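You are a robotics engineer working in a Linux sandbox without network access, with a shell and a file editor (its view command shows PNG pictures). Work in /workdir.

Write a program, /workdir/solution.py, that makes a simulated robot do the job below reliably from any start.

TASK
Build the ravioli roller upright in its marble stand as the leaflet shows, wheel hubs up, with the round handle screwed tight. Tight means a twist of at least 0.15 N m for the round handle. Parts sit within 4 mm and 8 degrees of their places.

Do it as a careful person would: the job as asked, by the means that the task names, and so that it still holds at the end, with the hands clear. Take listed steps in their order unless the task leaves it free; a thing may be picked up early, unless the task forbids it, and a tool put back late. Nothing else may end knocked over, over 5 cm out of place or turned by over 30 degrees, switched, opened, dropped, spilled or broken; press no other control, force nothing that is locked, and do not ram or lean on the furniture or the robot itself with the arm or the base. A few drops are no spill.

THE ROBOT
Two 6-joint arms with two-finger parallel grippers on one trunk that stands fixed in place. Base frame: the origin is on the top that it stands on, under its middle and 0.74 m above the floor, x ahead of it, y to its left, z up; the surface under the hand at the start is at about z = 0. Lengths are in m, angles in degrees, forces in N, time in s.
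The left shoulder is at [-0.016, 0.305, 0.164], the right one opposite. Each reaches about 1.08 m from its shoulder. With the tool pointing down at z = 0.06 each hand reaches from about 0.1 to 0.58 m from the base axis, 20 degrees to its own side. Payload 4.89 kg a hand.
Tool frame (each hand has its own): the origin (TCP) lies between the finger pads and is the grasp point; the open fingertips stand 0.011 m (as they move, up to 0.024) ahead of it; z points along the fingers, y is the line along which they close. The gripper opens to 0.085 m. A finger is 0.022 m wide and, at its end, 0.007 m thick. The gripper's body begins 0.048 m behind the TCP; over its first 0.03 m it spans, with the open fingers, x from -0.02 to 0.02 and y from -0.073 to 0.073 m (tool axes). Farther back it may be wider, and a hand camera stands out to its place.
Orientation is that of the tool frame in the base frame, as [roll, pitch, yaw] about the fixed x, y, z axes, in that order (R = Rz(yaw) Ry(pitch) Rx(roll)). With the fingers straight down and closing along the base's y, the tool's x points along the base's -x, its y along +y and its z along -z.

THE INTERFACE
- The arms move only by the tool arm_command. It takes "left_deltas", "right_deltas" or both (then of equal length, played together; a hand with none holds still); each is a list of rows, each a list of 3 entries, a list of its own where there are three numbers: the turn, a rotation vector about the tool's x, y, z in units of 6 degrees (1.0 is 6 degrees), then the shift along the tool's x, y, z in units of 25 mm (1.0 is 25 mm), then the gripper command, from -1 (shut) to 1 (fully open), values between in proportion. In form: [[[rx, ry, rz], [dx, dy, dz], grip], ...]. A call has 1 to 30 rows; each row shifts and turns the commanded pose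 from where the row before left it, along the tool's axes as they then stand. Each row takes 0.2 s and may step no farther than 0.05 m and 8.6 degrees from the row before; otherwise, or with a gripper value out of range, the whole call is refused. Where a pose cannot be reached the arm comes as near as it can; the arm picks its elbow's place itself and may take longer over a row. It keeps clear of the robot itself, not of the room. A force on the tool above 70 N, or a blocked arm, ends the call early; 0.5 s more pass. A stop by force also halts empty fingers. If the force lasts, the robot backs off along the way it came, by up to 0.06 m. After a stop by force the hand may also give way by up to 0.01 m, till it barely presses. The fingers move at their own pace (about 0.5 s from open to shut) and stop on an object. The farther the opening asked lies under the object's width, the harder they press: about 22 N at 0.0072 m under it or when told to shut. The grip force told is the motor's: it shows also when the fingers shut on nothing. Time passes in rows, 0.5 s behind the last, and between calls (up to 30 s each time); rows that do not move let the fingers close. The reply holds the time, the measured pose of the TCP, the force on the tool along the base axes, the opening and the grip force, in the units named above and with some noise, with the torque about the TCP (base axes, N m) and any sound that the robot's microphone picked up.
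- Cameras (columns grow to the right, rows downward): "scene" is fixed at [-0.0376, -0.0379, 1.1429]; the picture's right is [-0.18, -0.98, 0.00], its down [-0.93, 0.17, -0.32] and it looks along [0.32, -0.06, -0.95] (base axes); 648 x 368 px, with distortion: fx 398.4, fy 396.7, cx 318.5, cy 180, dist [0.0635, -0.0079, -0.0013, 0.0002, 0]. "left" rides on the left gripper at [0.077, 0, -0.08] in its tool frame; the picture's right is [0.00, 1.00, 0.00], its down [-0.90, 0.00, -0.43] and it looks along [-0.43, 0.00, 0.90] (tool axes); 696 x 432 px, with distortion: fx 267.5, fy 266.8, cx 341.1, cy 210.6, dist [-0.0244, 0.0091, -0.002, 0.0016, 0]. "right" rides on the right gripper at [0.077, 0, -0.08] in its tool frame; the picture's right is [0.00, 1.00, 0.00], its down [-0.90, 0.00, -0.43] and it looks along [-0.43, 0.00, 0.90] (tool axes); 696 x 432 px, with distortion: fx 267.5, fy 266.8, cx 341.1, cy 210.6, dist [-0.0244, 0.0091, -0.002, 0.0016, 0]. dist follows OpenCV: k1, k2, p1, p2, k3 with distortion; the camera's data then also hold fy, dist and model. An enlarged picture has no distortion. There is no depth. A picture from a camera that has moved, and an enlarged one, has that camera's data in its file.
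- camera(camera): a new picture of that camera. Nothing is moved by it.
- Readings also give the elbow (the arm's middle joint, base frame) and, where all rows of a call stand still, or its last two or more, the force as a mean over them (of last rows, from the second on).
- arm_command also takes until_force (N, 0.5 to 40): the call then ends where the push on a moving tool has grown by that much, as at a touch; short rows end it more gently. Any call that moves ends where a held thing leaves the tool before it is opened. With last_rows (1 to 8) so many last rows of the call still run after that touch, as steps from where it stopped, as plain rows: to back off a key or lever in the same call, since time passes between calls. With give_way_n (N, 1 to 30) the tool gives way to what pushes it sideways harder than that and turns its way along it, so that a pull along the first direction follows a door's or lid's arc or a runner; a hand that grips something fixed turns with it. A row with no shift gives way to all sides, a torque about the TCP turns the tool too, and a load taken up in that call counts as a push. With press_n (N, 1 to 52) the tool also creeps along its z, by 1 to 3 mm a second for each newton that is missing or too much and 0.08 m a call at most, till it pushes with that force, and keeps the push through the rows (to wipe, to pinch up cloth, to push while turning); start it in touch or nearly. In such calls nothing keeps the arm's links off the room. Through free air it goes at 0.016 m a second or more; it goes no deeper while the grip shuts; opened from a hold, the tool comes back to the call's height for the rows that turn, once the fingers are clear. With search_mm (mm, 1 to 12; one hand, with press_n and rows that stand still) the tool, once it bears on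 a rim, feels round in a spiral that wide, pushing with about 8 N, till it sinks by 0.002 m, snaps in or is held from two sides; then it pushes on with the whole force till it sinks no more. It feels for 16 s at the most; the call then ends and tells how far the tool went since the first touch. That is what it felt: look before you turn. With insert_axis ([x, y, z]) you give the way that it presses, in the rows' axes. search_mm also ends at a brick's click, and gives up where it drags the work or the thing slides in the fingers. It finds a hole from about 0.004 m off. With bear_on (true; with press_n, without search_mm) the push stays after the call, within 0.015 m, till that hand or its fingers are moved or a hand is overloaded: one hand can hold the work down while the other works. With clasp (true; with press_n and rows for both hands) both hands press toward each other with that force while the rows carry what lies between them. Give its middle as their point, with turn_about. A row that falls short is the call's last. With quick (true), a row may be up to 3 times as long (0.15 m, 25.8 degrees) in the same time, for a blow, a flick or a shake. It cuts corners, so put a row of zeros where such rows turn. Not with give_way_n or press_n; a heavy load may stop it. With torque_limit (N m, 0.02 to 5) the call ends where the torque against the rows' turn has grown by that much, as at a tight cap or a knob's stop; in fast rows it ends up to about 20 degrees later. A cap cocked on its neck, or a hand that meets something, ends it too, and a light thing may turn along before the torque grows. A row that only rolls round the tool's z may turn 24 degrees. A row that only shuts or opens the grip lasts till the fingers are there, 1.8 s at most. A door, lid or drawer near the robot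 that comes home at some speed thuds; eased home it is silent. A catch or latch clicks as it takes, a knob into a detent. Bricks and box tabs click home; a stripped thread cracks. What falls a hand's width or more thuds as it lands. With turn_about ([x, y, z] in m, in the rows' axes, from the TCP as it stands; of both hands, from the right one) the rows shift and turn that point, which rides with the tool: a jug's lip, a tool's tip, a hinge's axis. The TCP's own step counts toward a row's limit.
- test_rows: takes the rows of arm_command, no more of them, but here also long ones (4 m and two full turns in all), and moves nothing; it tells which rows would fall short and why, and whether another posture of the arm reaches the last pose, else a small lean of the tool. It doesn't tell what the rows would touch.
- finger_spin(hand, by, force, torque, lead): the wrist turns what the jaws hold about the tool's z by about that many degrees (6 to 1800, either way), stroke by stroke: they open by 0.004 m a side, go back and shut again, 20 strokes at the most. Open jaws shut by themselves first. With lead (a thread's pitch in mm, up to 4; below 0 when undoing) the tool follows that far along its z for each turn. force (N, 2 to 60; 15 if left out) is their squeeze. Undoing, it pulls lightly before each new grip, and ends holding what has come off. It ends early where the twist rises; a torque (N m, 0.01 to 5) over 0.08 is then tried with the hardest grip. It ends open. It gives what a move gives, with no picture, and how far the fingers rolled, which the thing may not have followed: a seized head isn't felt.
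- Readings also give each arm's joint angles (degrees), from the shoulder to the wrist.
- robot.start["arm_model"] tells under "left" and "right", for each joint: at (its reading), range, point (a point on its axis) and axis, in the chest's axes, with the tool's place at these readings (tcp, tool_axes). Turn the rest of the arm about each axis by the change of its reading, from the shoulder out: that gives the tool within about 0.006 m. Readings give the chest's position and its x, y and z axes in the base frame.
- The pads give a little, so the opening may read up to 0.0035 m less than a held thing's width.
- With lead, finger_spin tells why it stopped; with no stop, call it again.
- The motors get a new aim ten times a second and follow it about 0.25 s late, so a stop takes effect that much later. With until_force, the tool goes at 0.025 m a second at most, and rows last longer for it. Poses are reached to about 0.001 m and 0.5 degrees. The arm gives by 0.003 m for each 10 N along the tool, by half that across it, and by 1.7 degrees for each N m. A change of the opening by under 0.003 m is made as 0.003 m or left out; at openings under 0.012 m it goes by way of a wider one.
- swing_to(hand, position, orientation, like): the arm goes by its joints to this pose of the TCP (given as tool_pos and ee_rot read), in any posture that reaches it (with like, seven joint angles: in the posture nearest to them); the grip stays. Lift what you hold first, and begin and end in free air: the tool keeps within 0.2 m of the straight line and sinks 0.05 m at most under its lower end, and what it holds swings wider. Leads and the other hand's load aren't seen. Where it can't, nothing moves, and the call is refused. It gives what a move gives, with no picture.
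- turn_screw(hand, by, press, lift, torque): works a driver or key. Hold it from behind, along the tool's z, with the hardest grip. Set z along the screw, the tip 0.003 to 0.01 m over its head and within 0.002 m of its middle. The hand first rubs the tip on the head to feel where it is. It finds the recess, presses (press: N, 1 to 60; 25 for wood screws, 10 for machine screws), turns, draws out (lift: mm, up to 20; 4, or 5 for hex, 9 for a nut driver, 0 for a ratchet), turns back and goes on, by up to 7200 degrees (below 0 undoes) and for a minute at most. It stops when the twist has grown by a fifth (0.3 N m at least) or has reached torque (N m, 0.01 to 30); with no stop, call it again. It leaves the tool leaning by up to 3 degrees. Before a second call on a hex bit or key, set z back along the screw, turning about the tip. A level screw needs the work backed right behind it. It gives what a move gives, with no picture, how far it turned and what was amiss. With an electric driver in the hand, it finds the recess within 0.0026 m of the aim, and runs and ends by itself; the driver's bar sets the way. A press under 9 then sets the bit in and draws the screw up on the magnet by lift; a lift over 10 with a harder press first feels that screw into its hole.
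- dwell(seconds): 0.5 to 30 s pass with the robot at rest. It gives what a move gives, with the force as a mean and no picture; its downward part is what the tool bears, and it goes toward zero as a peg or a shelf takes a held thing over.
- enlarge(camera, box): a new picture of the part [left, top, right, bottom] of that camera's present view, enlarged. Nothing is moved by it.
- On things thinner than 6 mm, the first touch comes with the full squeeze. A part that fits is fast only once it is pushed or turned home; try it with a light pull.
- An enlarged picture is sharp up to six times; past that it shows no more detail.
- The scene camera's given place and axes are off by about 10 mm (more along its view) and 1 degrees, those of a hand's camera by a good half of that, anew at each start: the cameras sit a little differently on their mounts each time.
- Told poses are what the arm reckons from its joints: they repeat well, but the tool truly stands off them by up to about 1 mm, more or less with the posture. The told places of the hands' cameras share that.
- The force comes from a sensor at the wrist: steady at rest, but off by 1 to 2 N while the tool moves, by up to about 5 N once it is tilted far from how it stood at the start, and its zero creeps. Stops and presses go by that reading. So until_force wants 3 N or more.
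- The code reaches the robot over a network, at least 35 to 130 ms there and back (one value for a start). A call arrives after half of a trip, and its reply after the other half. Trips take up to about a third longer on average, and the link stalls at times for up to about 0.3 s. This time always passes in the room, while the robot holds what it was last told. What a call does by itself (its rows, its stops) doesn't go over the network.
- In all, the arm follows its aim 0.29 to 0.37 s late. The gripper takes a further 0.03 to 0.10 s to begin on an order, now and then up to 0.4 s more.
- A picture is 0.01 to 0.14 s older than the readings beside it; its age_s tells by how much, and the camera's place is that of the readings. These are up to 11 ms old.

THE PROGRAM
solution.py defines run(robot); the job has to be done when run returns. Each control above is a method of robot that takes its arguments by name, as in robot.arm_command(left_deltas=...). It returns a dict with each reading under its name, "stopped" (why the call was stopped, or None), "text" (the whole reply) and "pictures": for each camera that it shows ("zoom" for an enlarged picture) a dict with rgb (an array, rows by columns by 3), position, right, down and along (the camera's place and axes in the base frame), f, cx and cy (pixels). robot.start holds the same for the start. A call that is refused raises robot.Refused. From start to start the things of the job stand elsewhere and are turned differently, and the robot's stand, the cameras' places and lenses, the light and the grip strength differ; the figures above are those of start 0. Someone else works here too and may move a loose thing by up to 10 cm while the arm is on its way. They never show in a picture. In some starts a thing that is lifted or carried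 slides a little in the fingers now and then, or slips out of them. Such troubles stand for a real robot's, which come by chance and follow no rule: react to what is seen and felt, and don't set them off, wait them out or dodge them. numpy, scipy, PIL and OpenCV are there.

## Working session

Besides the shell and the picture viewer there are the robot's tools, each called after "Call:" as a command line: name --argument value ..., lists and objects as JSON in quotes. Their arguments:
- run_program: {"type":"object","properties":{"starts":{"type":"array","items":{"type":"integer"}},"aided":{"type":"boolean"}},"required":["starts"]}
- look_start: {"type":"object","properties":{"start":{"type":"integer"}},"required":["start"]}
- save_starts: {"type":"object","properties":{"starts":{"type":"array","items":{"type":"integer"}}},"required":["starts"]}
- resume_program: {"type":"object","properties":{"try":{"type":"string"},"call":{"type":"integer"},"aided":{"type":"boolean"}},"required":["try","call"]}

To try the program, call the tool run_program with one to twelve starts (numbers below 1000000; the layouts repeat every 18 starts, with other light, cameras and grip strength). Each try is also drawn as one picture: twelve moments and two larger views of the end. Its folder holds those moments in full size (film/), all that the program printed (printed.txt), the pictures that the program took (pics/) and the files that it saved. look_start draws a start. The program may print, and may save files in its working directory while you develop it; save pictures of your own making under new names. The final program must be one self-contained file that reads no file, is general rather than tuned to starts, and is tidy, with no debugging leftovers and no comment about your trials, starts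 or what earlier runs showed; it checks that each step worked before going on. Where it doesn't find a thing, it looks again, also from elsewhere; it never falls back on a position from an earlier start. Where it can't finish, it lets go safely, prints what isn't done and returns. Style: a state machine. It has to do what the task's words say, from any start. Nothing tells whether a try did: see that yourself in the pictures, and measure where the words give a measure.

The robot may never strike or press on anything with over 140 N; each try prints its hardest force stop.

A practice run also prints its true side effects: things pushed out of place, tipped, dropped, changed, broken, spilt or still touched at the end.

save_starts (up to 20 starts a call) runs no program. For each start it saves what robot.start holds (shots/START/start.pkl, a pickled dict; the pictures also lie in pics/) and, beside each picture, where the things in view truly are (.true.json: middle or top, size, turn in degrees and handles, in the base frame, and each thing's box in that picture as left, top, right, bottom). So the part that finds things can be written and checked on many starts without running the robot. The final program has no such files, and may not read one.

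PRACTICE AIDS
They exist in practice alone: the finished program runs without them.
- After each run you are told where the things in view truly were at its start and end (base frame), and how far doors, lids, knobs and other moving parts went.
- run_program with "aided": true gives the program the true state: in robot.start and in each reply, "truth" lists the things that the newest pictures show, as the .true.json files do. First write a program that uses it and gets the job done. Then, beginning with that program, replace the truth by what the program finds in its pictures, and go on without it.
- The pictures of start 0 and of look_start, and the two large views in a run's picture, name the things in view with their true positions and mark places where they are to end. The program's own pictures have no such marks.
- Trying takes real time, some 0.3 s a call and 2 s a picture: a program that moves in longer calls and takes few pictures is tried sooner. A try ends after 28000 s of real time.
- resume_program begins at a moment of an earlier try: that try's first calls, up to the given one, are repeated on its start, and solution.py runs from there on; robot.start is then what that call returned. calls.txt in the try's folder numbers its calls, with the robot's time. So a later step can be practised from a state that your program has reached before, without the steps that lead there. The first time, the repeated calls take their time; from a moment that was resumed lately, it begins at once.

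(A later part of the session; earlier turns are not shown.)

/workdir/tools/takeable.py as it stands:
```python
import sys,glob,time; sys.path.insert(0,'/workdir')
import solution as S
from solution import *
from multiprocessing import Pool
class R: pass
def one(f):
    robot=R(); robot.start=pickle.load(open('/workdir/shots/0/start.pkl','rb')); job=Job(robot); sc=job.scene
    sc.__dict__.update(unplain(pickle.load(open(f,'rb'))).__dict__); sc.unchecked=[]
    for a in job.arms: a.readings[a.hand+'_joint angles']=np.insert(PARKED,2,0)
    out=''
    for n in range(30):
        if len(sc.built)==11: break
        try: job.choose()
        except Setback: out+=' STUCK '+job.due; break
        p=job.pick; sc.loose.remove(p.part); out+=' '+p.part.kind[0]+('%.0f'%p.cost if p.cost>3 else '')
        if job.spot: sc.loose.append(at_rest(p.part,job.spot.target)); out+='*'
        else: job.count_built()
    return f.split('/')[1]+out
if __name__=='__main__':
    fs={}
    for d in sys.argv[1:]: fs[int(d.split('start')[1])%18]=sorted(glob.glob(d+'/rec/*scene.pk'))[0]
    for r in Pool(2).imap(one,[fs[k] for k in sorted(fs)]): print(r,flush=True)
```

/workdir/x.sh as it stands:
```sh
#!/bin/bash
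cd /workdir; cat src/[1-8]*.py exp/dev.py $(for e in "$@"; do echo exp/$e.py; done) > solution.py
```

```bash
cd /workdir && cat src/50_find.py
```

```text
# ---------------------------------------------------------------- finding the board and the stand

FLAT = (10, 10, 0.01, 0.01, 0.01, 10)       # leeway of a thing that can only slide and spin on its support


def looking_down(point, height, azimuth, lean=25.5):
    """The tool pose that has the camera at this height straight over a point."""
    R = tool_axes(azimuth, lean)
    return Pose(np.array([point[0], point[1], height]) - R @ CAMERA_MOUNT.p, R)


def level_cells(step, half, height):
    """A square of points on a level, so many steps to each side."""
    cells = np.stack(np.meshgrid(*[np.arange(-half, half + 1)] * 2), -1) * step
    return np.dstack([cells, np.full(cells.shape[:2], height)])


def refit(views, figure, pose, reach):
    """A flat thing's pose, found anew near where it was, or None."""
    pose = search(views, figure, [pose.spun(degrees) for degrees in (0, -2, 2)], grid(reach, reach / 10), reach / 12)[0]
    pose = refine(views, figure, pose, pose.p, FLAT, reach / 4)
    return pose if edge_score(views, figure, pose) > 0.35 else None


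def locate_board(view):
    """The board is the rectangle that takes in the most of what is bluish and the least of anything else."""
    cells = level_cells(0.008, 100, BOARD_TOP)
    blue = np.clip((-view.sample(view.colours[0], cells) - 0.06) / 0.12, -0.4, 1)
    blue *= view.shows(cells.reshape(-1, 3)).reshape(blue.shape)
    best, board = 0, None
    for degrees in range(-90, 90, 3):
        R = about(UP, degrees)
        shape = (np.abs(level_cells(0.008, 45, 0) @ R)[..., :2] < BOARD_HALF).all(-1)
        sums = cv2.filter2D(blue, -1, shape / shape.sum(), borderType=cv2.BORDER_CONSTANT)
        if sums.max() > best:
            best, board = sums.max(), Pose(cells.reshape(-1, 3)[sums.argmax()] * [1, 1, 0], R)
    return refit([view], BOARD_FIGURE, board, 0.03) if best > 0.3 else None


def locate_stand(view, board):
    shifts = grid(0.31, 0.004)
    shifts = shifts[(np.abs(shifts[:, :2]) < BOARD_HALF - 0.02).all(1)] @ board.R.T
    fits = search([view], STAND_FIGURE, [board.spun(degrees) for degrees in range(0, 90, 5)], shifts, 0.003)
    stand = refine([view], STAND_FIGURE, fits[0], fits[0].p, FLAT, 0.008)
    return stand if edge_score([view], STAND_FIGURE, stand) > 0.45 else None


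# ---------------------------------------------------------------- calibrating a camera

def calibration_postures(arm):
    """Six postures that see the marble from all the sides that the arm can reach."""
    postures = []
    for lean, height in ((50, 0.25), (15, 0.28)):
        poses = []
        for number, azimuth in enumerate(AZIMUTHS):
            aside = about(UP, azimuth) @ ([0, 0, 0] if lean > 30 else [-0.03, 0.07 * (-1) ** (number // 2), 0])
            poses.append(looking_down(arm.scene.stand.p + aside, height, azimuth, lean))
        joints = inverse(arm.hand, poses)
        joints = joints[clearance(arm.hand, joints, arm.spheres(), arm.obstacles()) > 0.015]
        if len(joints) >= 3:
            joints = joints[np.argsort(joints[:, 5] * (1 if postures else -1))]
            postures += list(joints[[len(joints) // 8, len(joints) // 2, -1 - len(joints) // 8]])
    return postures


def marble_marks(view, stand):
    """Marks in the marble's pattern: their places, their rays in the camera's axes and their descriptions."""
    step, half = 0.0003, 205
    cells = level_cells(step, half, STAND_TOP)
    points = stand.apply(cells)
    light = np.log(view.sample(view.balanced(1.0).mean(2), points))
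    pattern = np.clip(128 + 300 * (light - cv2.GaussianBlur(light, (0, 0), 20)), 0, 255).astype(np.uint8)
    usable = view.shows(points.reshape(-1, 3)).reshape(light.shape) & (np.abs(cells[..., :2]).max(2) > 0.018)
    keys, descriptions = cv2.SIFT_create(600).detectAndCompute(
        pattern, cv2.erode(usable.astype(np.uint8), None, iterations=12))
    places = stand.apply(np.array([[*(np.array(key.pt) - half) * step, STAND_TOP] for key in keys]).reshape(-1, 3))
    return places, view.camera.local(places), descriptions


def fit_mount(views, stand, mount):
    """The camera's place on the hand that makes the marble's marks agree in all views, or None."""
    marks = [marble_marks(view, stand) for view in views]
    pairs = []
    for (a, first), (b, second) in itertools.combinations(zip(views, marks), 2):
        if len(first[0]) and len(second[0]):
            matches = cv2.BFMatcher(crossCheck=True).match(first[2], second[2])
            i, j = np.array([(match.queryIdx, match.trainIdx) for match in matches]).T
            near = np.linalg.norm(first[0][i] - second[0][j], axis=1) < 0.03
            if near.sum() >= 12:
                pairs.append(((a.tool, first[1][i[near]]), (b.tool, second[1][j[near]])))
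    if len(pairs) < 5:
        return None

    def mounted(change):
        return mount @ Pose(change[:3] * 0.005, turn(change[3:6] * 0.012))

    def misfits(change):
        for pair in pairs:
            places = []
            for tool, rays in pair:
                camera = tool @ mounted(change)
                rays = rays @ camera.R.T
                places.append(camera.p + rays * (STAND_TOP + change[6] * 0.0005 - camera.p[2]) / rays[:, 2:])
            yield (places[0] - places[1])[:, :2] / MM

    change = np.zeros(7)
    for tolerance in (3.0, 1.5, 0.6):
        weights = [1 / (1 + (np.linalg.norm(gaps - np.median(gaps, 0), axis=1) / tolerance) ** 2) / len(gaps) ** 0.5
                   for gaps in misfits(change)]
        change = least_squares(lambda x: np.concatenate(
            [x] + [(gaps * weight[:, None]).ravel() * 4 for gaps, weight in zip(misfits(x), weights)]), change).x
    left = [np.median(np.linalg.norm(gaps, axis=1)) for gaps in misfits(change)]
    return mounted(change) if max(left) < 2.5 else None


# ---------------------------------------------------------------- finding the parts

def tipped(tilt, step, span=360):
    return [about(UP, azimuth) @ about(EYE[1], tilt) for azimuth in range(0, span, step)]


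# The ways in which the parts may be turned where they lie.
ATTITUDES = {"axle": tipped(90, 5), "handle": [EYE] + tipped(90, 12), "wheel": [EYE] + tipped(21, 45),
             "long": [EYE] + tipped(90, 15, 180), "short": [EYE] + tipped(90, 15, 180)}


def rested(part, eye, scene):
    """The part levelled if it is nearly so, and slid along the line of sight till it touches its support."""
    axis, middle = part.pose.z, part.middle
    levels = ((UP, 5 if part.kind == "wheel" else 25),
              (unit(axis * [1, 1, 0] + 1e-9), 10 if part.kind == "axle" else 5))
    level = next((way for way, play in levels if angle_between(axis, way) < play), None)
    R = part.pose.R if level is None else axes_along(level)
    pose = Pose(middle - R[:, 2] * np.linalg.norm(middle - part.pose.p), R)
    points = pose.apply(FIGURES[part.kind].bulk)
    lowest = points[points[:, 2].argmin()]
    rise = scene.support(lowest if level is None else middle) - lowest[2] + (part.kind == "wheel") * RIM_HEIGHT
    return Part(part.kind, pose.shifted((eye - middle) / (eye - middle)[2] * rise)), level is not None


def fit_part(view, part, scene):
    figure = FIGURES[part.kind]
    for reach in (0.005, 0.003, 0.0015):
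        if reach < 0.005:
            part, level = rested(part, view.camera.p, scene)
        free = reach > 0.002 or not level
        leeway = (10, 10, 2, 8, 8, 10) if free else FLAT
        part = Part(part.kind, refine([view], figure, part.pose, part.middle, leeway, reach))
    return part


def likeness(view, part, others=False):
    """How well the picture agrees with a part in edges, outline and colour, up to about 2."""
    warmth, hue = view.colours
    pixel = view.pixel_size(part.middle)
    warm = np.clip((warmth - np.clip(np.percentile(warmth[::4, ::4], 70), -0.12, 0.15) - 0.08) / 0.14, 0, 1)
    closed = cv2.morphologyEx(warm, cv2.MORPH_CLOSE, None, iterations=int(0.003 / pixel) + 1)
    bulk = part.pose.apply(FIGURES[part.kind].bulk)
    inside = view.cover(bulk)
    around = view.cover(bulk, 0.003 / pixel) & ~inside & ~np.asarray(others)
    rows, columns = (index[::7] for index in np.nonzero(inside))
    if len(rows) < 10:
        return 0.0
    shown = view.shows(view.on_level(np.column_stack([columns, rows]), bulk[:, 2].max()))
    inside = rows[shown], columns[shown]
    if (warm[inside] > 0.5).sum() < 10 or shown.mean() < 0.4:
        return 0.0
    off_hue = abs(np.median(hue[inside][warm[inside] > 0.5]) - part.shape.hue)
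    return (edge_score([view], FIGURES[part.kind], part.pose) + closed[inside].mean()
            - warm[around].sum() / (around.sum() + 1) - 3 * max(off_hue - 0.06, 0))


def explained(view, parts, grown):
    mask = np.zeros(view.rgb.shape[:2], bool)
    for part in parts:
        if view.camera.local(part.middle)[2] > 0.03:
            mask |= view.cover(part.pose.apply(FIGURES[part.kind].bulk), grown / view.pixel_size(part.middle) + 2)
    return mask


def shows_at(view, part, point):
    outline = cv2.convexHull(view.project(part.pose.apply(FIGURES[part.kind].bulk)).astype(np.float32))
    return cv2.pointPolygonTest(outline, view.project(point).tolist(), True) * view.pixel_size(point) > -0.002


def identify(view, point, scene, others):
    """The part that shows where the point does, or None."""
    eye, fits = view.camera.p, []
    for kind, attitudes in ATTITUDES.items():
        guesses = []
        for R in attitudes:
            centred = Pose(point - R @ Part(kind, Pose()).middle, R)
            guesses.append(rested(Part(kind, centred), eye, scene)[0].pose)
        reach = 0.012 if kind in ("long", "short") else 0.027
        for pose in search([view], FIGURES[kind], guesses, grid(reach, 0.0015), 0.001)[:3]:
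            fits.append(fit_part(view, Part(kind, pose), scene))
    mask = explained(view, others, MM)
    scores = [likeness(view, part, mask) if shows_at(view, part, point) else 0 for part in fits]
    return fits[np.argmax(scores)] if max(scores) > 1.2 else None


def second_posture(arm, joints, part):
    """A posture near this one from which the camera sees the part at another slant, or None."""
    tool = tool_pose(arm.hand, joints)
    back = unit((tool.apply([0, 0, -0.1]) - (tool @ arm.mount).p) * [1, 1, 0]) * np.sign(tool.R[2, 0] + 0.1)
    poses = [tool.shifted(about(UP, aside) @ back * 0.08 + UP * rise)
             for rise in (0.02, 0.07) for aside in (0, 45, -45, 90, -90, 180, 135, -135)]
    postures = inverse(arm.hand, poses)
    free = np.nonzero(clearance(arm.hand, postures, hand_spheres(FULL_OPENING), arm.obstacles()) > 0.005)[0]

    def hidden_share(k):
        view = View(arm.lens, poses[k], arm.mount, arm.white, gripper_solids(poses[k], arm.opening))
        return 1 - view.shows(part.middle + ring(0.008, 0)).mean()

    return postures[min(free, key=hidden_share)] if len(free) else None


def fit_wheel(views, part, scene):
    """A wheel as two views show it: its rim tells where it lies, its bore or its height which side is up."""
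    figure, way = FIGURES["wheel"], unit(views[0].camera.p - part.middle)
    shifts = np.outer(np.arange(-0.008, 0.02, 0.001), way)
    pose = search(views, RIM_FIGURE, [part.pose, Pose(part.pose.p)], shifts, 0.0006)[0]
    pose = refine(views, RIM_FIGURE, pose, pose.p, (5, 5, 8, 8, 8, 0.01), 0.003)
    hub_up, hub_down = (refine(views, figure, side, side.p, (0.5, 0.5, 1, 2, 2, 0.01), 0.001)
                        for side in (pose, pose @ Pose([0, 0, 2 * RIM_HEIGHT], about(EYE[0], 180))))
    up_score, down_score = (edge_scores(views, BORE_FIGURE, side, grid(0.0006, 0.0003), 0.0004).max()
                            for side in (hub_up, hub_down))
    rim = pose.apply(ring(WHEEL_RADIUS, RIM_HEIGHT))
    raised = (rim[:, 2] - scene.support(rim)).min() > 0.008
    if down_score - up_score > (-0.05 if raised else 0.1):
        return Part("wheel", hub_down)
    alike = np.linalg.norm(hub_up.p - part.pose.p) < 0.003 and angle_between(hub_up.z, part.pose.z) < 6
    better = edge_score(views, figure, hub_up) > edge_score(views, figure, part.pose) + 0.05
    return Part("wheel", hub_up) if better and not alike else part


def warm_spots(view, scene):
    """Radius and place of each warm patch that no known thing accounts for, the largest first."""
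    warmth, hue = view.colours
    shade = cv2.medianBlur(np.clip(warmth * 128 + 128, 0, 255).astype(np.uint8), 61) / 128 - 1
    warm = (warmth > np.clip(shade + 0.22, 0.16, 0.4)) & (hue > 0.3)
    warm = cv2.morphologyEx(warm.astype(np.uint8), cv2.MORPH_CLOSE, None, iterations=2)
    contours, _ = cv2.findContours(warm, cv2.RETR_EXTERNAL, cv2.CHAIN_APPROX_SIMPLE)
    warm = cv2.fillPoly(warm, contours, 1) & ~explained(view, scene.loose + scene.built, 0.003)
    depth = cv2.distanceTransform(warm.astype(np.uint8), cv2.DIST_L2, 5)
    count, labels = cv2.connectedComponents(warm.astype(np.uint8))
    spots = []
    for label in range(1, count):
        rows, columns = np.nonzero(labels == label)
        deep = depth[rows, columns]
        core = np.column_stack([columns, rows])[deep > 0.7 * deep.max()]
        pixel = core[np.linalg.norm(core - core.mean(0), axis=1).argmin()]
        point = view.on_level(pixel, 0.01 + scene.support(view.on_level(pixel, 0.02)))
        radius = deep.max() * view.pixel_size(point)
        known = scene.zones() + (scene.clutter if radius < 0.0065 else [])
        clear = min(solid.distance(point) for solid in known) > 0
        if 0.0025 < radius < 0.05 and clear and np.hypot(*point[:2]) < 0.8 and view.shows(point[None] + UP * 0.003)[0]:
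            spots.append((radius, point))
    return sorted(spots, key=lambda spot: -spot[0])


def is_gone(view, part):
    """Whether the picture plainly shows nothing where the part was."""
    bulk = part.pose.apply(FIGURES[part.kind].bulk)
    if not view.shows(bulk + UP * 0.003).all():
        return False
    return np.percentile(view.colours[0][view.cover(bulk)], 65) < 0.12


def forget_clutter(scene, part, within):
    body = part.solids()[0]
    scene.clutter = [solid for solid in scene.clutter if body.distance([*solid.pose.p[:2], body.pose.p[2]]) > within]


def note(scene, part):
    """Enters a part in the place of whatever was thought to be there."""
    scene.loose = [old for old in scene.loose if np.linalg.norm(old.middle - part.middle) > 0.016] + [part]
    forget_clutter(scene, part, 0.002)


def scan(arm, centre=None):
    """Brings the scene up to date with what the camera sees, everywhere or near a point."""
    scene = arm.scene
    view = arm.look(without=scene.loose)
    scene.loose = [part for part in scene.loose if not is_gone(view, part)]
    tried = []
    while True:
        spots = [(radius, point) for radius, point in warm_spots(view, scene)
                 if (centre is None or np.linalg.norm(point - centre) < 0.13)
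                 and all(np.linalg.norm(point - old) > 0.01 for old in tried)]
        if not spots or len(tried) > 25:
            return view
        radius, point = spots[0]
        tried.append(point)
        close = arm.look(point, 0.06, without=scene.loose)
        part = identify(close, point, scene, scene.loose + scene.built)
        if part is not None:
            note(scene, part)
        elif np.percentile(close.sample(close.colours[0], (point + grid(0.005, MM))[None]), 80) > 0.3:
            scene.clutter = [solid for solid in scene.clutter if np.linalg.norm((solid.pose.p - point)[:2]) > 0.01]
            scene.clutter.append(Solid(Pose(point - UP * 0.01), (radius + 0.004, radius + 0.012)))


# ---------------------------------------------------------------- measuring before a part is put in place

def fit_held(view, part, opening):
    """The pose of a held part, found near where it should be, or None."""
    tool, figure = view.tool, FIGURES[part.kind]
    pads = tool.apply([0, 0, fingertip(opening)])
    best, best_score = None, 0.43
    for reach, tilts in ((0.003, (0,)), (0.012, range(-24, 25, 6))):
        poses = [Pose(pads, about(tool.R[:, 1], tilt)) @ part.pose.shifted(-pads) for tilt in tilts]
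        for guess in search([view], figure, poses, grid(reach, 0.0006, tool.R.T[::2]), 0.0005)[:3]:
            fit = refine([view], figure, guess, pads, (3, 0.5, 3, 1, 5, 0.7), 0.0015, tool.R)
            score = edge_score([view], figure, fit)
            if score > best_score + 0.02:
                best, best_score = fit, score
        if best_score > 0.6:
            break
    return best


def measure_held(arm):
    """Finds out how the part sits between the fingers; tells whether that is about as it was thought to."""
    arm.rest()
    part = Part(arm.held.kind, arm.pose @ arm.in_hand)
    view = arm.look(part.middle, 0.045 if part.kind in ("axle", "handle") else 0.034, [arm.held])
    pose = fit_held(view, part, arm.opening)
    if pose is None:
        raise Setback(f"the {part.shape.name} can't be made out between the fingers")
    arm.in_hand = arm.pose.inverse() @ pose
    return np.less(pose.gap(part.pose), (0.0025, 2)).all()


def line_of_sight(arm, sight):
    """The camera's ray through a point, in the tool frame, kept well inside the picture's edge under the held part."""
    outline = arm.mount.local(arm.in_hand.apply(FIGURES[arm.held.kind].bulk))
    part_edge = (outline[:, 1] / outline[:, 2]).max()
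    picture_edge = (len(arm.lens["rgb"]) - arm.lens["cy"]) / arm.lens["f"]
    x, y, z = arm.mount.local(sight)
    return arm.mount.R @ [x / z, min(y / z, (part_edge + picture_edge) / 2), 1]


def locate_tip(view, guess):
    """Where the tip of the rod is, or None."""
    view.screens = []
    tip = search([view], TIP_FIGURE, [Pose(guess)], grid(0.01, 0.0002), 0.00015)[0]
    tip = refine([view], TIP_FIGURE, tip, tip.p, (2, 2, 0.01, 0.01, 0.01, 0.01), 0.0006)
    whole = view.shows(tip.apply(ring(ROD_RADIUS, 0))).all()
    return tip.p if whole and edge_score([view], TIP_FIGURE, tip) > 0.35 else None


def side_postures(arm, part):
    """Postures from which the camera sees a part on the roller from the side, from well apart, the nearest first."""
    poses = []
    for azimuth in AZIMUTHS[::3]:
        R = tool_axes(azimuth, 70)
        poses.append(Pose(part.middle - R @ CAMERA_MOUNT.apply([0, 0, 0.2]), R))
    joints = inverse(arm.hand, poses)
    joints = joints[clearance(arm.hand, joints, hand_spheres(FULL_OPENING), arm.obstacles()) > 0.01]
    return sorted(joints, key=lambda q: joint_distance(q, arm.joints))


def locate_on_rod(view, part):
    """The pose of a part that should be on the roller, found at about its height, or None."""
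    figure = FIGURES[part.kind]
    shifts = np.vstack([grid(0.003, 0.001) + UP * rise for rise in np.arange(-0.003, 0.012, 0.001)])
    pose = search([view], figure, [part.pose], shifts, 0.0005)[0]
    pose = refine([view], figure, pose, pose.p, (1, 1, 3, 0.5, 0.5, 0.01), 0.0015)
    return pose if edge_score([view], figure, pose) > 0.4 else None
```

```bash
cd /workdir && cat src/80_job.py
```

```text
# ---------------------------------------------------------------- the job

class State(Enum):
    RAISE_HANDS = auto()
    FIND_STAND = auto()
    CALIBRATE = auto()
    SURVEY = auto()
    CHOOSE = auto()
    APPROACH = auto()
    GRASP = auto()
    SET_DOWN = auto()
    PLANT_AXLE = auto()
    THREAD = auto()
    TIGHTEN = auto()
    CHECK_SEAT = auto()
    UNSCREW = auto()
    RECOVER = auto()
    FINISH = auto()
    END = auto()


# Where the cameras look down from: hand, x, y, height, azimuth.
STATIONS = [("left", 0.42, 0.12, 0.5, 180), ("right", 0.42, -0.16, 0.5, 180), ("right", 0.22, 0.1, 0.5, 180),
            ("left", 0.22, -0.1, 0.5, 180), ("left", 0.3, 0.25, 0.42, 120), ("right", 0.3, -0.25, 0.42, 240),
            ("right", 0.46, -0.45, 0.5, 180), ("left", 0.46, 0.45, 0.5, 180), ("left", 0.1, 0.15, 0.4, 215),
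            ("right", 0.1, -0.15, 0.4, 145)]
SIDESTEPS = [np.zeros(3)] * 2 + [about(UP, azimuth) @ [0.0015, 0, 0] for azimuth in range(0, 720, 144)]
SIGHT_PAST_BODY = np.array([0, 0, -0.032])          # points in the tool frame on free lines of sight
SIGHT_PAST_HANDLE = np.array([0.058, 0, 0.02])
SEAT_PLAY = 0.0025          # as felt
SEEN_PLAY = 0.004           # as seen from the side
MOST_MISSES = 5             # with one grip
MOST_SETBACKS = 14          # for one part
MOST_STATES = 90            # for one part
TIGHTENING_TORQUE = 0.25


class Job:
    """Each state is the method of its name. It returns the next state, or raises Setback."""

    def __init__(self, robot):
        self.scene = Scene(robot.start["pictures"]["scene"]["position"])
        readings = dict(robot.start)
        self.arms = [Arm(robot, hand, self.scene, readings) for hand in HANDS]
        self.arms[0].other, self.arms[1].other = self.arms[::-1]
        self.errors = (Setback, robot.Refused, ValueError, LookupError, cv2.error)
        self.arm = self.arms[0]     # the one at work
        self.pick = None            # how the present part is taken
        self.spot = None            # where it is to be set down, if not on the roller
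        self.place = None           # where the hand is putting it, as long as the hand is not clear of there
        self.unseen = Counter()     # the parts that the last survey did not find
        self.tight = False
        self.setbacks = self.states = self.misses = self.misses_at_grasp = 0

    def run(self):
        state = State.RAISE_HANDS
        while state is not State.END:
            self.states += 1
            if self.setbacks > MOST_SETBACKS or self.states > MOST_STATES:
                state = State.FINISH
            try:
                state = getattr(self, state.name.lower())()
            except self.errors as setback:
                self.note_setback(setback)
                if state in (State.APPROACH, State.GRASP):
                    self.arm.failed_grasps.append(self.pick.tool)
                state = State.RECOVER

    def note_setback(self, reason):
        print(f"Setback: {reason}")
        self.setbacks += 1

    def forget_failures(self):
        for arm in self.arms:
            arm.failed_grasps.clear()

    @property
    def due(self):
        """The kind of part that comes next."""
        return LEAFLET[len(self.scene.built)]

    def missing(self):
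        return Counter(LEAFLET[len(self.scene.built):]) - Counter(part.kind for part in self.scene.loose)

    def next_state(self):
        if len(self.scene.built) == len(LEAFLET):
            return State.FINISH
        if self.scene.unchecked:
            return State.CHECK_SEAT
        if self.scene.stand is None:
            return State.FIND_STAND
        if not all(arm.calibrated for arm in self.arms):
            return State.CALIBRATE
        if self.arm.held is None:
            return State.SURVEY if self.missing() - self.unseen else State.CHOOSE
        if self.spot:
            return State.SET_DOWN
        return State.PLANT_AXLE if self.due == "axle" else State.THREAD

    # ------------------------------------------------------------ looking round

    def stations(self):
        """Brings a camera to one station after the other, beginning elsewhere after each setback."""
        start = self.setbacks % 4
        for hand, x, y, height, azimuth in STATIONS[start:] + STATIONS[:start]:
            arm = self.arms[HANDS.index(hand)]
            joints = inverse(hand, [looking_down((x, y), height, azimuth)])[0]
            if not arm.held and clearance(hand, joints, hand_spheres(FULL_OPENING), arm.obstacles())[0] > 0.005:
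                arm.travel(joints)
                arm.grip(FULL_OPENING)
                view = arm.look(without=[self.scene.stand, *self.scene.built])
                arm.white = view.white = white_of(view.rgb)
                yield arm, view

    def raise_hands(self):
        for arm in self.arms:
            raised = Pose([*arm.pose.p[:2], max(arm.pose.p[2], 0.40)], arm.pose.R)
            arm.straight(raised, 0.04)
            arm.straight(raised.shifted(-EYE[0] * max(raised.p[0] - 0.48, 0)), 0.04)
        return State.FIND_STAND

    def find_stand(self):
        scene = self.scene
        for arm, view in self.stations():
            board = locate_board(view)
            stand = board and locate_stand(view, board)
            if stand:
                scene.set_board(board)
                scene.set_stand(stand)
                if arm.calibrated and not scene.built:
                    scene.set_stand(refit(self.stand_views(arm), STAND_FIGURE, stand, 0.01) or stand)
                return self.next_state()
        raise Setback("the stand is not to be seen")

    def stand_views(self, arm):
        views = []
        for joints in calibration_postures(arm):
            arm.travel(joints)
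            arm.rest()
            views.append(arm.look(self.scene.stand.p + UP * STAND_TOP, 0.085, [self.scene.stand]))
        return views

    def calibrate(self):
        scene = self.scene
        arm = next(arm for arm in self.arms if not arm.calibrated)
        views = self.stand_views(arm)
        mount = fit_mount(views, scene.stand, arm.mount)
        for view in views:
            view.camera = view.tool @ (mount or arm.mount)
        stand = mount and refit(views, STAND_FIGURE, scene.stand, 0.02)
        if not stand:
            self.note_setback(f"the {arm.hand} camera's views of the stand do not agree")
            return State.FIND_STAND
        arm.mount, arm.calibrated = mount, True
        scene.set_stand(stand)
        return self.next_state()

    def survey(self):
        scene = self.scene
        for count, (arm, view) in enumerate(self.stations(), 1):
            if not scene.surveyed:
                scene.set_board(refit([view], BOARD_FIGURE, scene.board, 0.025) or scene.board)
            if edge_score([view], STAND_FIGURE, scene.stand) < 0.3:
                scene.set_stand(locate_stand(view, scene.board) or scene.stand)
            scan(arm)
            if not self.missing() and (scene.surveyed or count >= 2):
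                break
        scene.surveyed, self.unseen = True, self.missing()
        if any(part.kind == self.due for part in scene.loose):
            return State.CHOOSE
        self.note_setback(f"no {SHAPES[self.due].name} lies in sight")
        return State.CHECK_SEAT

    # ------------------------------------------------------------ taking a part

    def choose(self):
        """Plans to build a part in, else to stage it, else to clear a neighbour out of its way."""
        parts = [part for part in self.scene.loose if part.kind == self.due]
        if not parts:
            return State.SURVEY
        picks = [pick for pick in (building_pick(self.arms, part) for part in parts) if pick]
        if picks:
            self.pick, self.spot = min(picks, key=lambda pick: pick.cost), None
            return State.APPROACH
        gaps = {other: min(np.linalg.norm(other.middle - part.middle) for part in parts) for other in self.scene.loose}
        for part in sorted((other for other in gaps if gaps[other] < 0.12), key=gaps.get):
            plan = staging_plan(self.arms, part)
            if plan:
                self.pick, self.spot = plan
                return State.APPROACH
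        for part in parts:
            self.scene.loose.remove(part)
            forget_clutter(self.scene, part, 0.06)
        self.forget_failures()
        raise Setback(f"the {parts[0].shape.name} can't be taken where it is")

    def approach(self):
        """Goes near the part and looks at it and at its neighbours once more."""
        scene, pick = self.scene, self.pick
        arm = self.arm = pick.arm
        arm.grip(pick.grip.width + FINGER_PLAY)
        middle, views = pick.part.middle, []
        second = second_posture(arm, pick.joints, pick.part) if pick.part.kind == "wheel" else None
        for joints in [pick.joints] if second is None else [second, pick.joints]:
            arm.travel(joints)
            arm.rest()
            views.insert(0, arm.look(middle, 0.05, [pick.part]))
        scene.loose.remove(pick.part)
        part = identify(views[0], middle, scene, scene.loose + scene.built)
        if part and part.kind == "wheel":
            part = fit_wheel(views, part, scene)
        if part:
            note(scene, part)
        scan(arm, middle)
        if part not in scene.loose or part.kind != pick.part.kind:
            raise Setback(f"the {pick.part.shape.name} is not where it was")
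        picks = [new for new in find_picks([arm], part, [pick.grip]) if new.way_in @ pick.way_in > 0.97
                 and np.less(new.tool.gap(pick.tool), (0.012, 12)).all()]
        if not picks:
            return State.CHOOSE
        self.pick = picks[0]
        return State.GRASP

    def grasp(self):
        arm, pick = self.arm, self.pick
        above = pick.tool.shifted(pick.way_in * APPROACH)
        arm.straight(above)
        arm.settle(pick.tool.shifted(pick.way_in * 0.03))
        arm.feel(pick.tool)
        if arm.pose.gap(pick.tool)[0] < 0.002:
            arm.settle(pick.tool)
            arm.grip(0)
        if not arm.has_hold(pick.grip.width):
            arm.grip(pick.grip.width + FINGER_PLAY)
            arm.straight(above)
            raise Setback(f"the fingers did not close on the {pick.part.shape.name}")
        arm.held, arm.in_hand, self.misses_at_grasp = pick.part, pick.grip.in_hand, self.misses
        self.scene.loose.remove(pick.part)
        arm.straight(above, 0.012)
        self.check_hold()
        return self.next_state()

    def check_hold(self):
        if not self.arm.has_hold(self.pick.grip.width):
            raise Setback(f"the {self.pick.part.shape.name} slipped out of the fingers")

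    # ------------------------------------------------------------ putting it somewhere

    def held_grip(self):
        return self.pick.grip._replace(in_hand=self.arm.in_hand)

    def any_spot(self):
        return next(resting_places(self.arm, self.arm.held, self.held_grip()), None)

    def let_go(self):
        arm = self.arm
        arm.grip(self.pick.grip.width + FINGER_PLAY)
        arm.held = None
        arm.straight(arm.pose.shifted(self.place.way_out), 0.015)
        self.place = None

    def count_built(self):
        self.scene.built.append(Part(self.due, self.scene.seat()))
        self.scene.unchecked = []
        self.setbacks = self.states = self.misses = 0
        self.forget_failures()

    def set_down(self):
        arm, part = self.arm, self.arm.held
        arm.travel(self.spot.joints)
        with suppress(Setback):
            if not measure_held(arm):
                self.spot = self.any_spot() or self.spot
                return State.SET_DOWN
        self.place = self.spot
        tool = self.spot.target @ arm.in_hand.inverse()
        arm.settle(tool.shifted(UP * 0.02))
        arm.feel(tool.shifted(-UP * 0.014), 4, 0.003)
        self.check_hold()
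        if arm.pose.p[2] - tool.p[2] > 0.005 * (1 + self.setbacks):
            self.scene.clutter.append(Solid(Pose(self.spot.target.p), (0.02, 0.015)))
            self.spot = self.any_spot() or self.spot
            raise Setback(f"something lies where the {part.shape.name} was to be set down")
        self.scene.loose.append(at_rest(part, self.spot.target))
        self.let_go()
        return State.CHOOSE

    def hover(self, sight):
        """Brings the held part to where the camera sees its place past the sight, and measures it there.

        Returns the way to put it in its place, or None if it sits otherwise in the hand than was planned for.
        """
        arm, part = self.arm, self.arm.held
        places = building_places(arm, part, self.held_grip())
        if not places or self.misses >= self.misses_at_grasp + MOST_MISSES:
            self.spot, self.misses_at_grasp = self.any_spot(), self.misses
            raise Setback(f"the {part.shape.name} can't be put in its place as it is held")
        place = places[self.misses // 2 * 3 % len(places)]
        above = tool_pose(arm.hand, place.joints)
        eye, ray = (above @ arm.mount).p, above.R @ line_of_sight(arm, sight)
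        goal = place.target.p * [1, 1, 0] + UP * (STAND_TOP if part.kind == "axle" else TIP_HEIGHT)
        aside = inverse(arm.hand, [above.shifted(goal - eye - ray * (goal - eye)[2] / ray[2])])[0]
        room = clearance(arm.hand, aside, arm.spheres(), arm.obstacles())[0]
        try:
            arm.travel(aside if room > 0.002 else place.joints)
            return place if measure_held(arm) else None
        except Setback:
            self.misses += 1
            raise

    def feel_in(self, mouth, least, most=np.inf):
        """Lowers the held part's foot through a mouth, where it is to go so deep; a little aside after misses."""
        arm = self.arm
        tool = mouth.shifted(SIDESTEPS[self.misses % len(SIDESTEPS)]) @ arm.in_hand.inverse()
        arm.straight(tool.shifted(UP * HOVER))
        arm.settle(tool.shifted(UP * 0.005))
        arm.feel(tool.shifted(-UP * 0.009), 5, 0.003)
        self.check_hold()
        if not least < tool.p[2] - arm.pose.p[2] < most:
            self.misses += 1
            raise Setback(f"the {arm.held.shape.name} did not go in")
        return tool

    def slide_down(self, tool):
        """Carries a part that has gone in down till it bears on its seat, easing it past what it catches on."""
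        arm, seat = self.arm, self.scene.seat().p[2]
        for attempt in range(8):
            seated = tool.shifted(UP * (seat - (tool @ arm.in_hand).p[2]))
            touched = arm.feel(seated.shifted(-UP * 0.005), 6, 0.007)
            self.check_hold()
            left = arm.pose.p[2] - seated.p[2]
            if touched and abs(left) < SEAT_PLAY:
                return
            if not touched or left < 0.012 or attempt >= 3:
                measure_held(arm)
                left = (arm.pose @ arm.in_hand).p[2] - seat
                seated = tool.shifted(UP * (arm.pose.p[2] - left - tool.p[2]))
                if abs(left) < SEAT_PLAY:
                    return
            if left < 0:
                break
            arm.command([seated.shifted(about(UP, 60 * k) @ [MM * (k < 7), 0, left - 0.0004 * k]) for k in range(1, 8)])
        self.misses += 1
        raise Setback(f"the {arm.held.shape.name} does not come to its seat")

    def plant_axle(self):
        arm, scene = self.arm, self.scene
        place = self.hover(SIGHT_PAST_BODY)
        if place is None:
            return State.PLANT_AXLE
        view = arm.look(scene.stand.p + UP * STAND_TOP, 0.1, [scene.stand])
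        if edge_scores([view], STAND_FIGURE, scene.stand, grid(0.002, 0.0005), 0.0005).max() < 0.22:
            self.misses += 1
            self.note_setback("the stand is not where it was")
            return State.FIND_STAND
        self.place = place
        self.slide_down(self.feel_in(place.target.shifted(UP * (STAND_TOP - SOCKET_FLOOR)), 0.0015))
        self.let_go()
        return State.CHECK_SEAT

    def thread(self):
        arm, scene = self.arm, self.scene
        is_handle = self.due == "handle"
        place = self.hover(SIGHT_PAST_HANDLE if is_handle else SIGHT_PAST_BODY)
        if place is None:
            return State.THREAD
        guess = scene.stand.p + UP * TIP_HEIGHT
        tip = locate_tip(arm.look(guess, 0.016, scene.built), guess)
        if tip is None:
            self.misses += 1
            self.note_setback("the tip of the rod is not where it was")
            return State.FIND_STAND
        self.place = place
        mouth = Pose(tip, place.target.R)
        if is_handle:
            self.feel_in(mouth, 0.002, 0.008)
            return State.TIGHTEN
        self.slide_down(self.feel_in(mouth, 0.004))
        self.count_built()
        self.let_go()
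        return self.next_state()

    def tighten(self):
        arm = self.arm
        for _ in range(3):
            reply = arm.call("finger_spin", hand=arm.hand, by=1440, force=25, torque=TIGHTENING_TORQUE,
                             lead=THREAD_PITCH_MM)
            self.tight = "torque" in (reply["stopped"] or "")
            if self.tight:
                break
        self.let_go()
        return State.CHECK_SEAT

    def check_seat(self):
        """Looks from the side whether the part that is due sits in its place."""
        scene, arm = self.scene, self.arm
        part, found = Part(self.due, scene.seat()), None
        scene.unchecked = [part]
        for joints in side_postures(arm, part)[self.setbacks % 3:][:3]:
            arm.travel(joints)
            arm.grip(FULL_OPENING)
            pose = locate_on_rod(arm.look(part.middle, 0.06, [part, *scene.built[:1]]), part)
            if pose and abs(pose.p[2] - part.pose.p[2]) < SEEN_PLAY and (self.tight or part.kind != "handle"):
                self.count_built()
                return self.next_state()
            found = pose or found
        if found and part.kind == "handle":
            self.note_setback("the round handle is on the rod, but not tight in its place")
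            part.pose = found
            return State.UNSCREW
        scene.unchecked = []
        return self.next_state()

    def unscrew(self):
        """Takes the handle off the rod, so that it can be set on anew."""
        part = self.scene.unchecked[0]
        picks = find_picks(self.arms, part, building_grips(part))
        if not picks:
            raise Setback("the round handle can't be taken off the rod")
        self.pick, self.spot, self.tight = picks[0], None, False
        arm = self.arm = self.pick.arm
        arm.grip(self.pick.grip.width + FINGER_PLAY)
        arm.travel(self.pick.joints)
        self.place = Place(part.pose, UP * APPROACH, self.pick.joints, 0)
        arm.settle(self.pick.tool.shifted(UP * 0.035))
        arm.feel(self.pick.tool)
        for _ in range(4):
            reply = arm.call("finger_spin", hand=arm.hand, by=-1440, force=40, lead=-THREAD_PITCH_MM)
            if "come off" in (reply["stopped"] or ""):
                arm.held, arm.in_hand, arm.asked_opening = part, self.pick.grip.in_hand, 0
                self.scene.unchecked = []
                return State.RECOVER
            if reply["stopped"]:
                break
        raise Setback("the round handle did not come off the rod in the fingers")

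    def recover(self):
        """Gets the hand clear of where it was putting a part, and finds out whether it still has the part."""
        arm = self.arm
        arm.rest()
        if arm.held and arm.has_hold(self.pick.grip.width):
            if self.place:
                height = tool_pose(arm.hand, self.place.joints).p[2]
                arm.straight(arm.pose.shifted(UP * max(height - arm.pose.p[2], 0)), 0.008)
                self.place = None
        elif self.place:
            on_roller = self.place is not self.spot
            self.let_go()
            if on_roller:
                return State.CHECK_SEAT
        else:
            arm.held = None
        return self.next_state()

    def finish(self):
        """Puts down what is held, takes the hands out of the way and tells what is not done."""
        arm = self.arm
        with suppress(*self.errors):
            self.recover()
        for _ in range(3):
            with suppress(*self.errors):
                self.spot = arm.held and self.any_spot()
                if self.spot:
                    self.set_down()
        for arm in self.arms:
            with suppress(*self.errors):
                arm.park()
        left = [SHAPES[kind].name for kind in LEAFLET[len(self.scene.built):]]
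        print(f"Not done: still to be fitted are {', '.join(left)}." if left else "The roller is built and tight.")
        return State.END


def run(robot):
    Job(robot).run()
```

```bash
cd /workdir && sed -i 's/^class R: pass/class R: Refused=ZeroDivisionError/' tools/takeable.py && ./x.sh e10 && ls -d runs/* | tail -30; time OMP_NUM_THREADS=1 python3 tools/takeable.py runs/02[34]_* runs/030_* runs/035_*
```

```text
runs/031_start100
runs/031_start101
runs/031_start102
runs/031_start103
runs/031_start104
runs/031_start105
runs/031_start106
runs/031_start107
runs/031_start108
runs/031_start109
runs/031_start110
runs/031_start111
runs/032_start100
runs/032_start102
runs/033_start102
runs/034_start102
runs/035_start202
runs/035_start203
runs/035_start204
runs/035_start205
runs/035_start206
runs/035_start207
runs/035_start208
runs/035_start209
runs/035_start210
runs/035_start211
runs/035_start212
runs/035_start213
runs/036_start212
runs/037_start212
024_start0 a5* a w l w s w s w l w h* h* h
024_start1 a w l w s w s4 w l w h
024_start2 a w l w s w s w l w h* h
024_start3 a w l w s w s w l w h* h
035_start202 a w l w s w s w l w h* h
035_start203 a w l w s w s w l w h* h
035_start204 a w l w s w s w l w h* h
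035_start205 a w l w s w s w l w h* h
035_start206 a w l w s w s w l w h* h
035_start207 a w l w s w s w l w h
035_start208 a w l w s w s w l w h* h* h
035_start209 a w l w s w s w l w4 h* h* h
035_start210 a w l w s w s w l w h* h
035_start211 a w l w s w s w l w h
035_start212 a w l w s w s w l w h* h* h
035_start213 a w l w s w s w l w h* h
024_start16 a w l w s w s4 w l w h* h
024_start17 a w l w s w s w l w h* h
real	0m52.870s
user	1m42.757s
sys	0m0.202s
```

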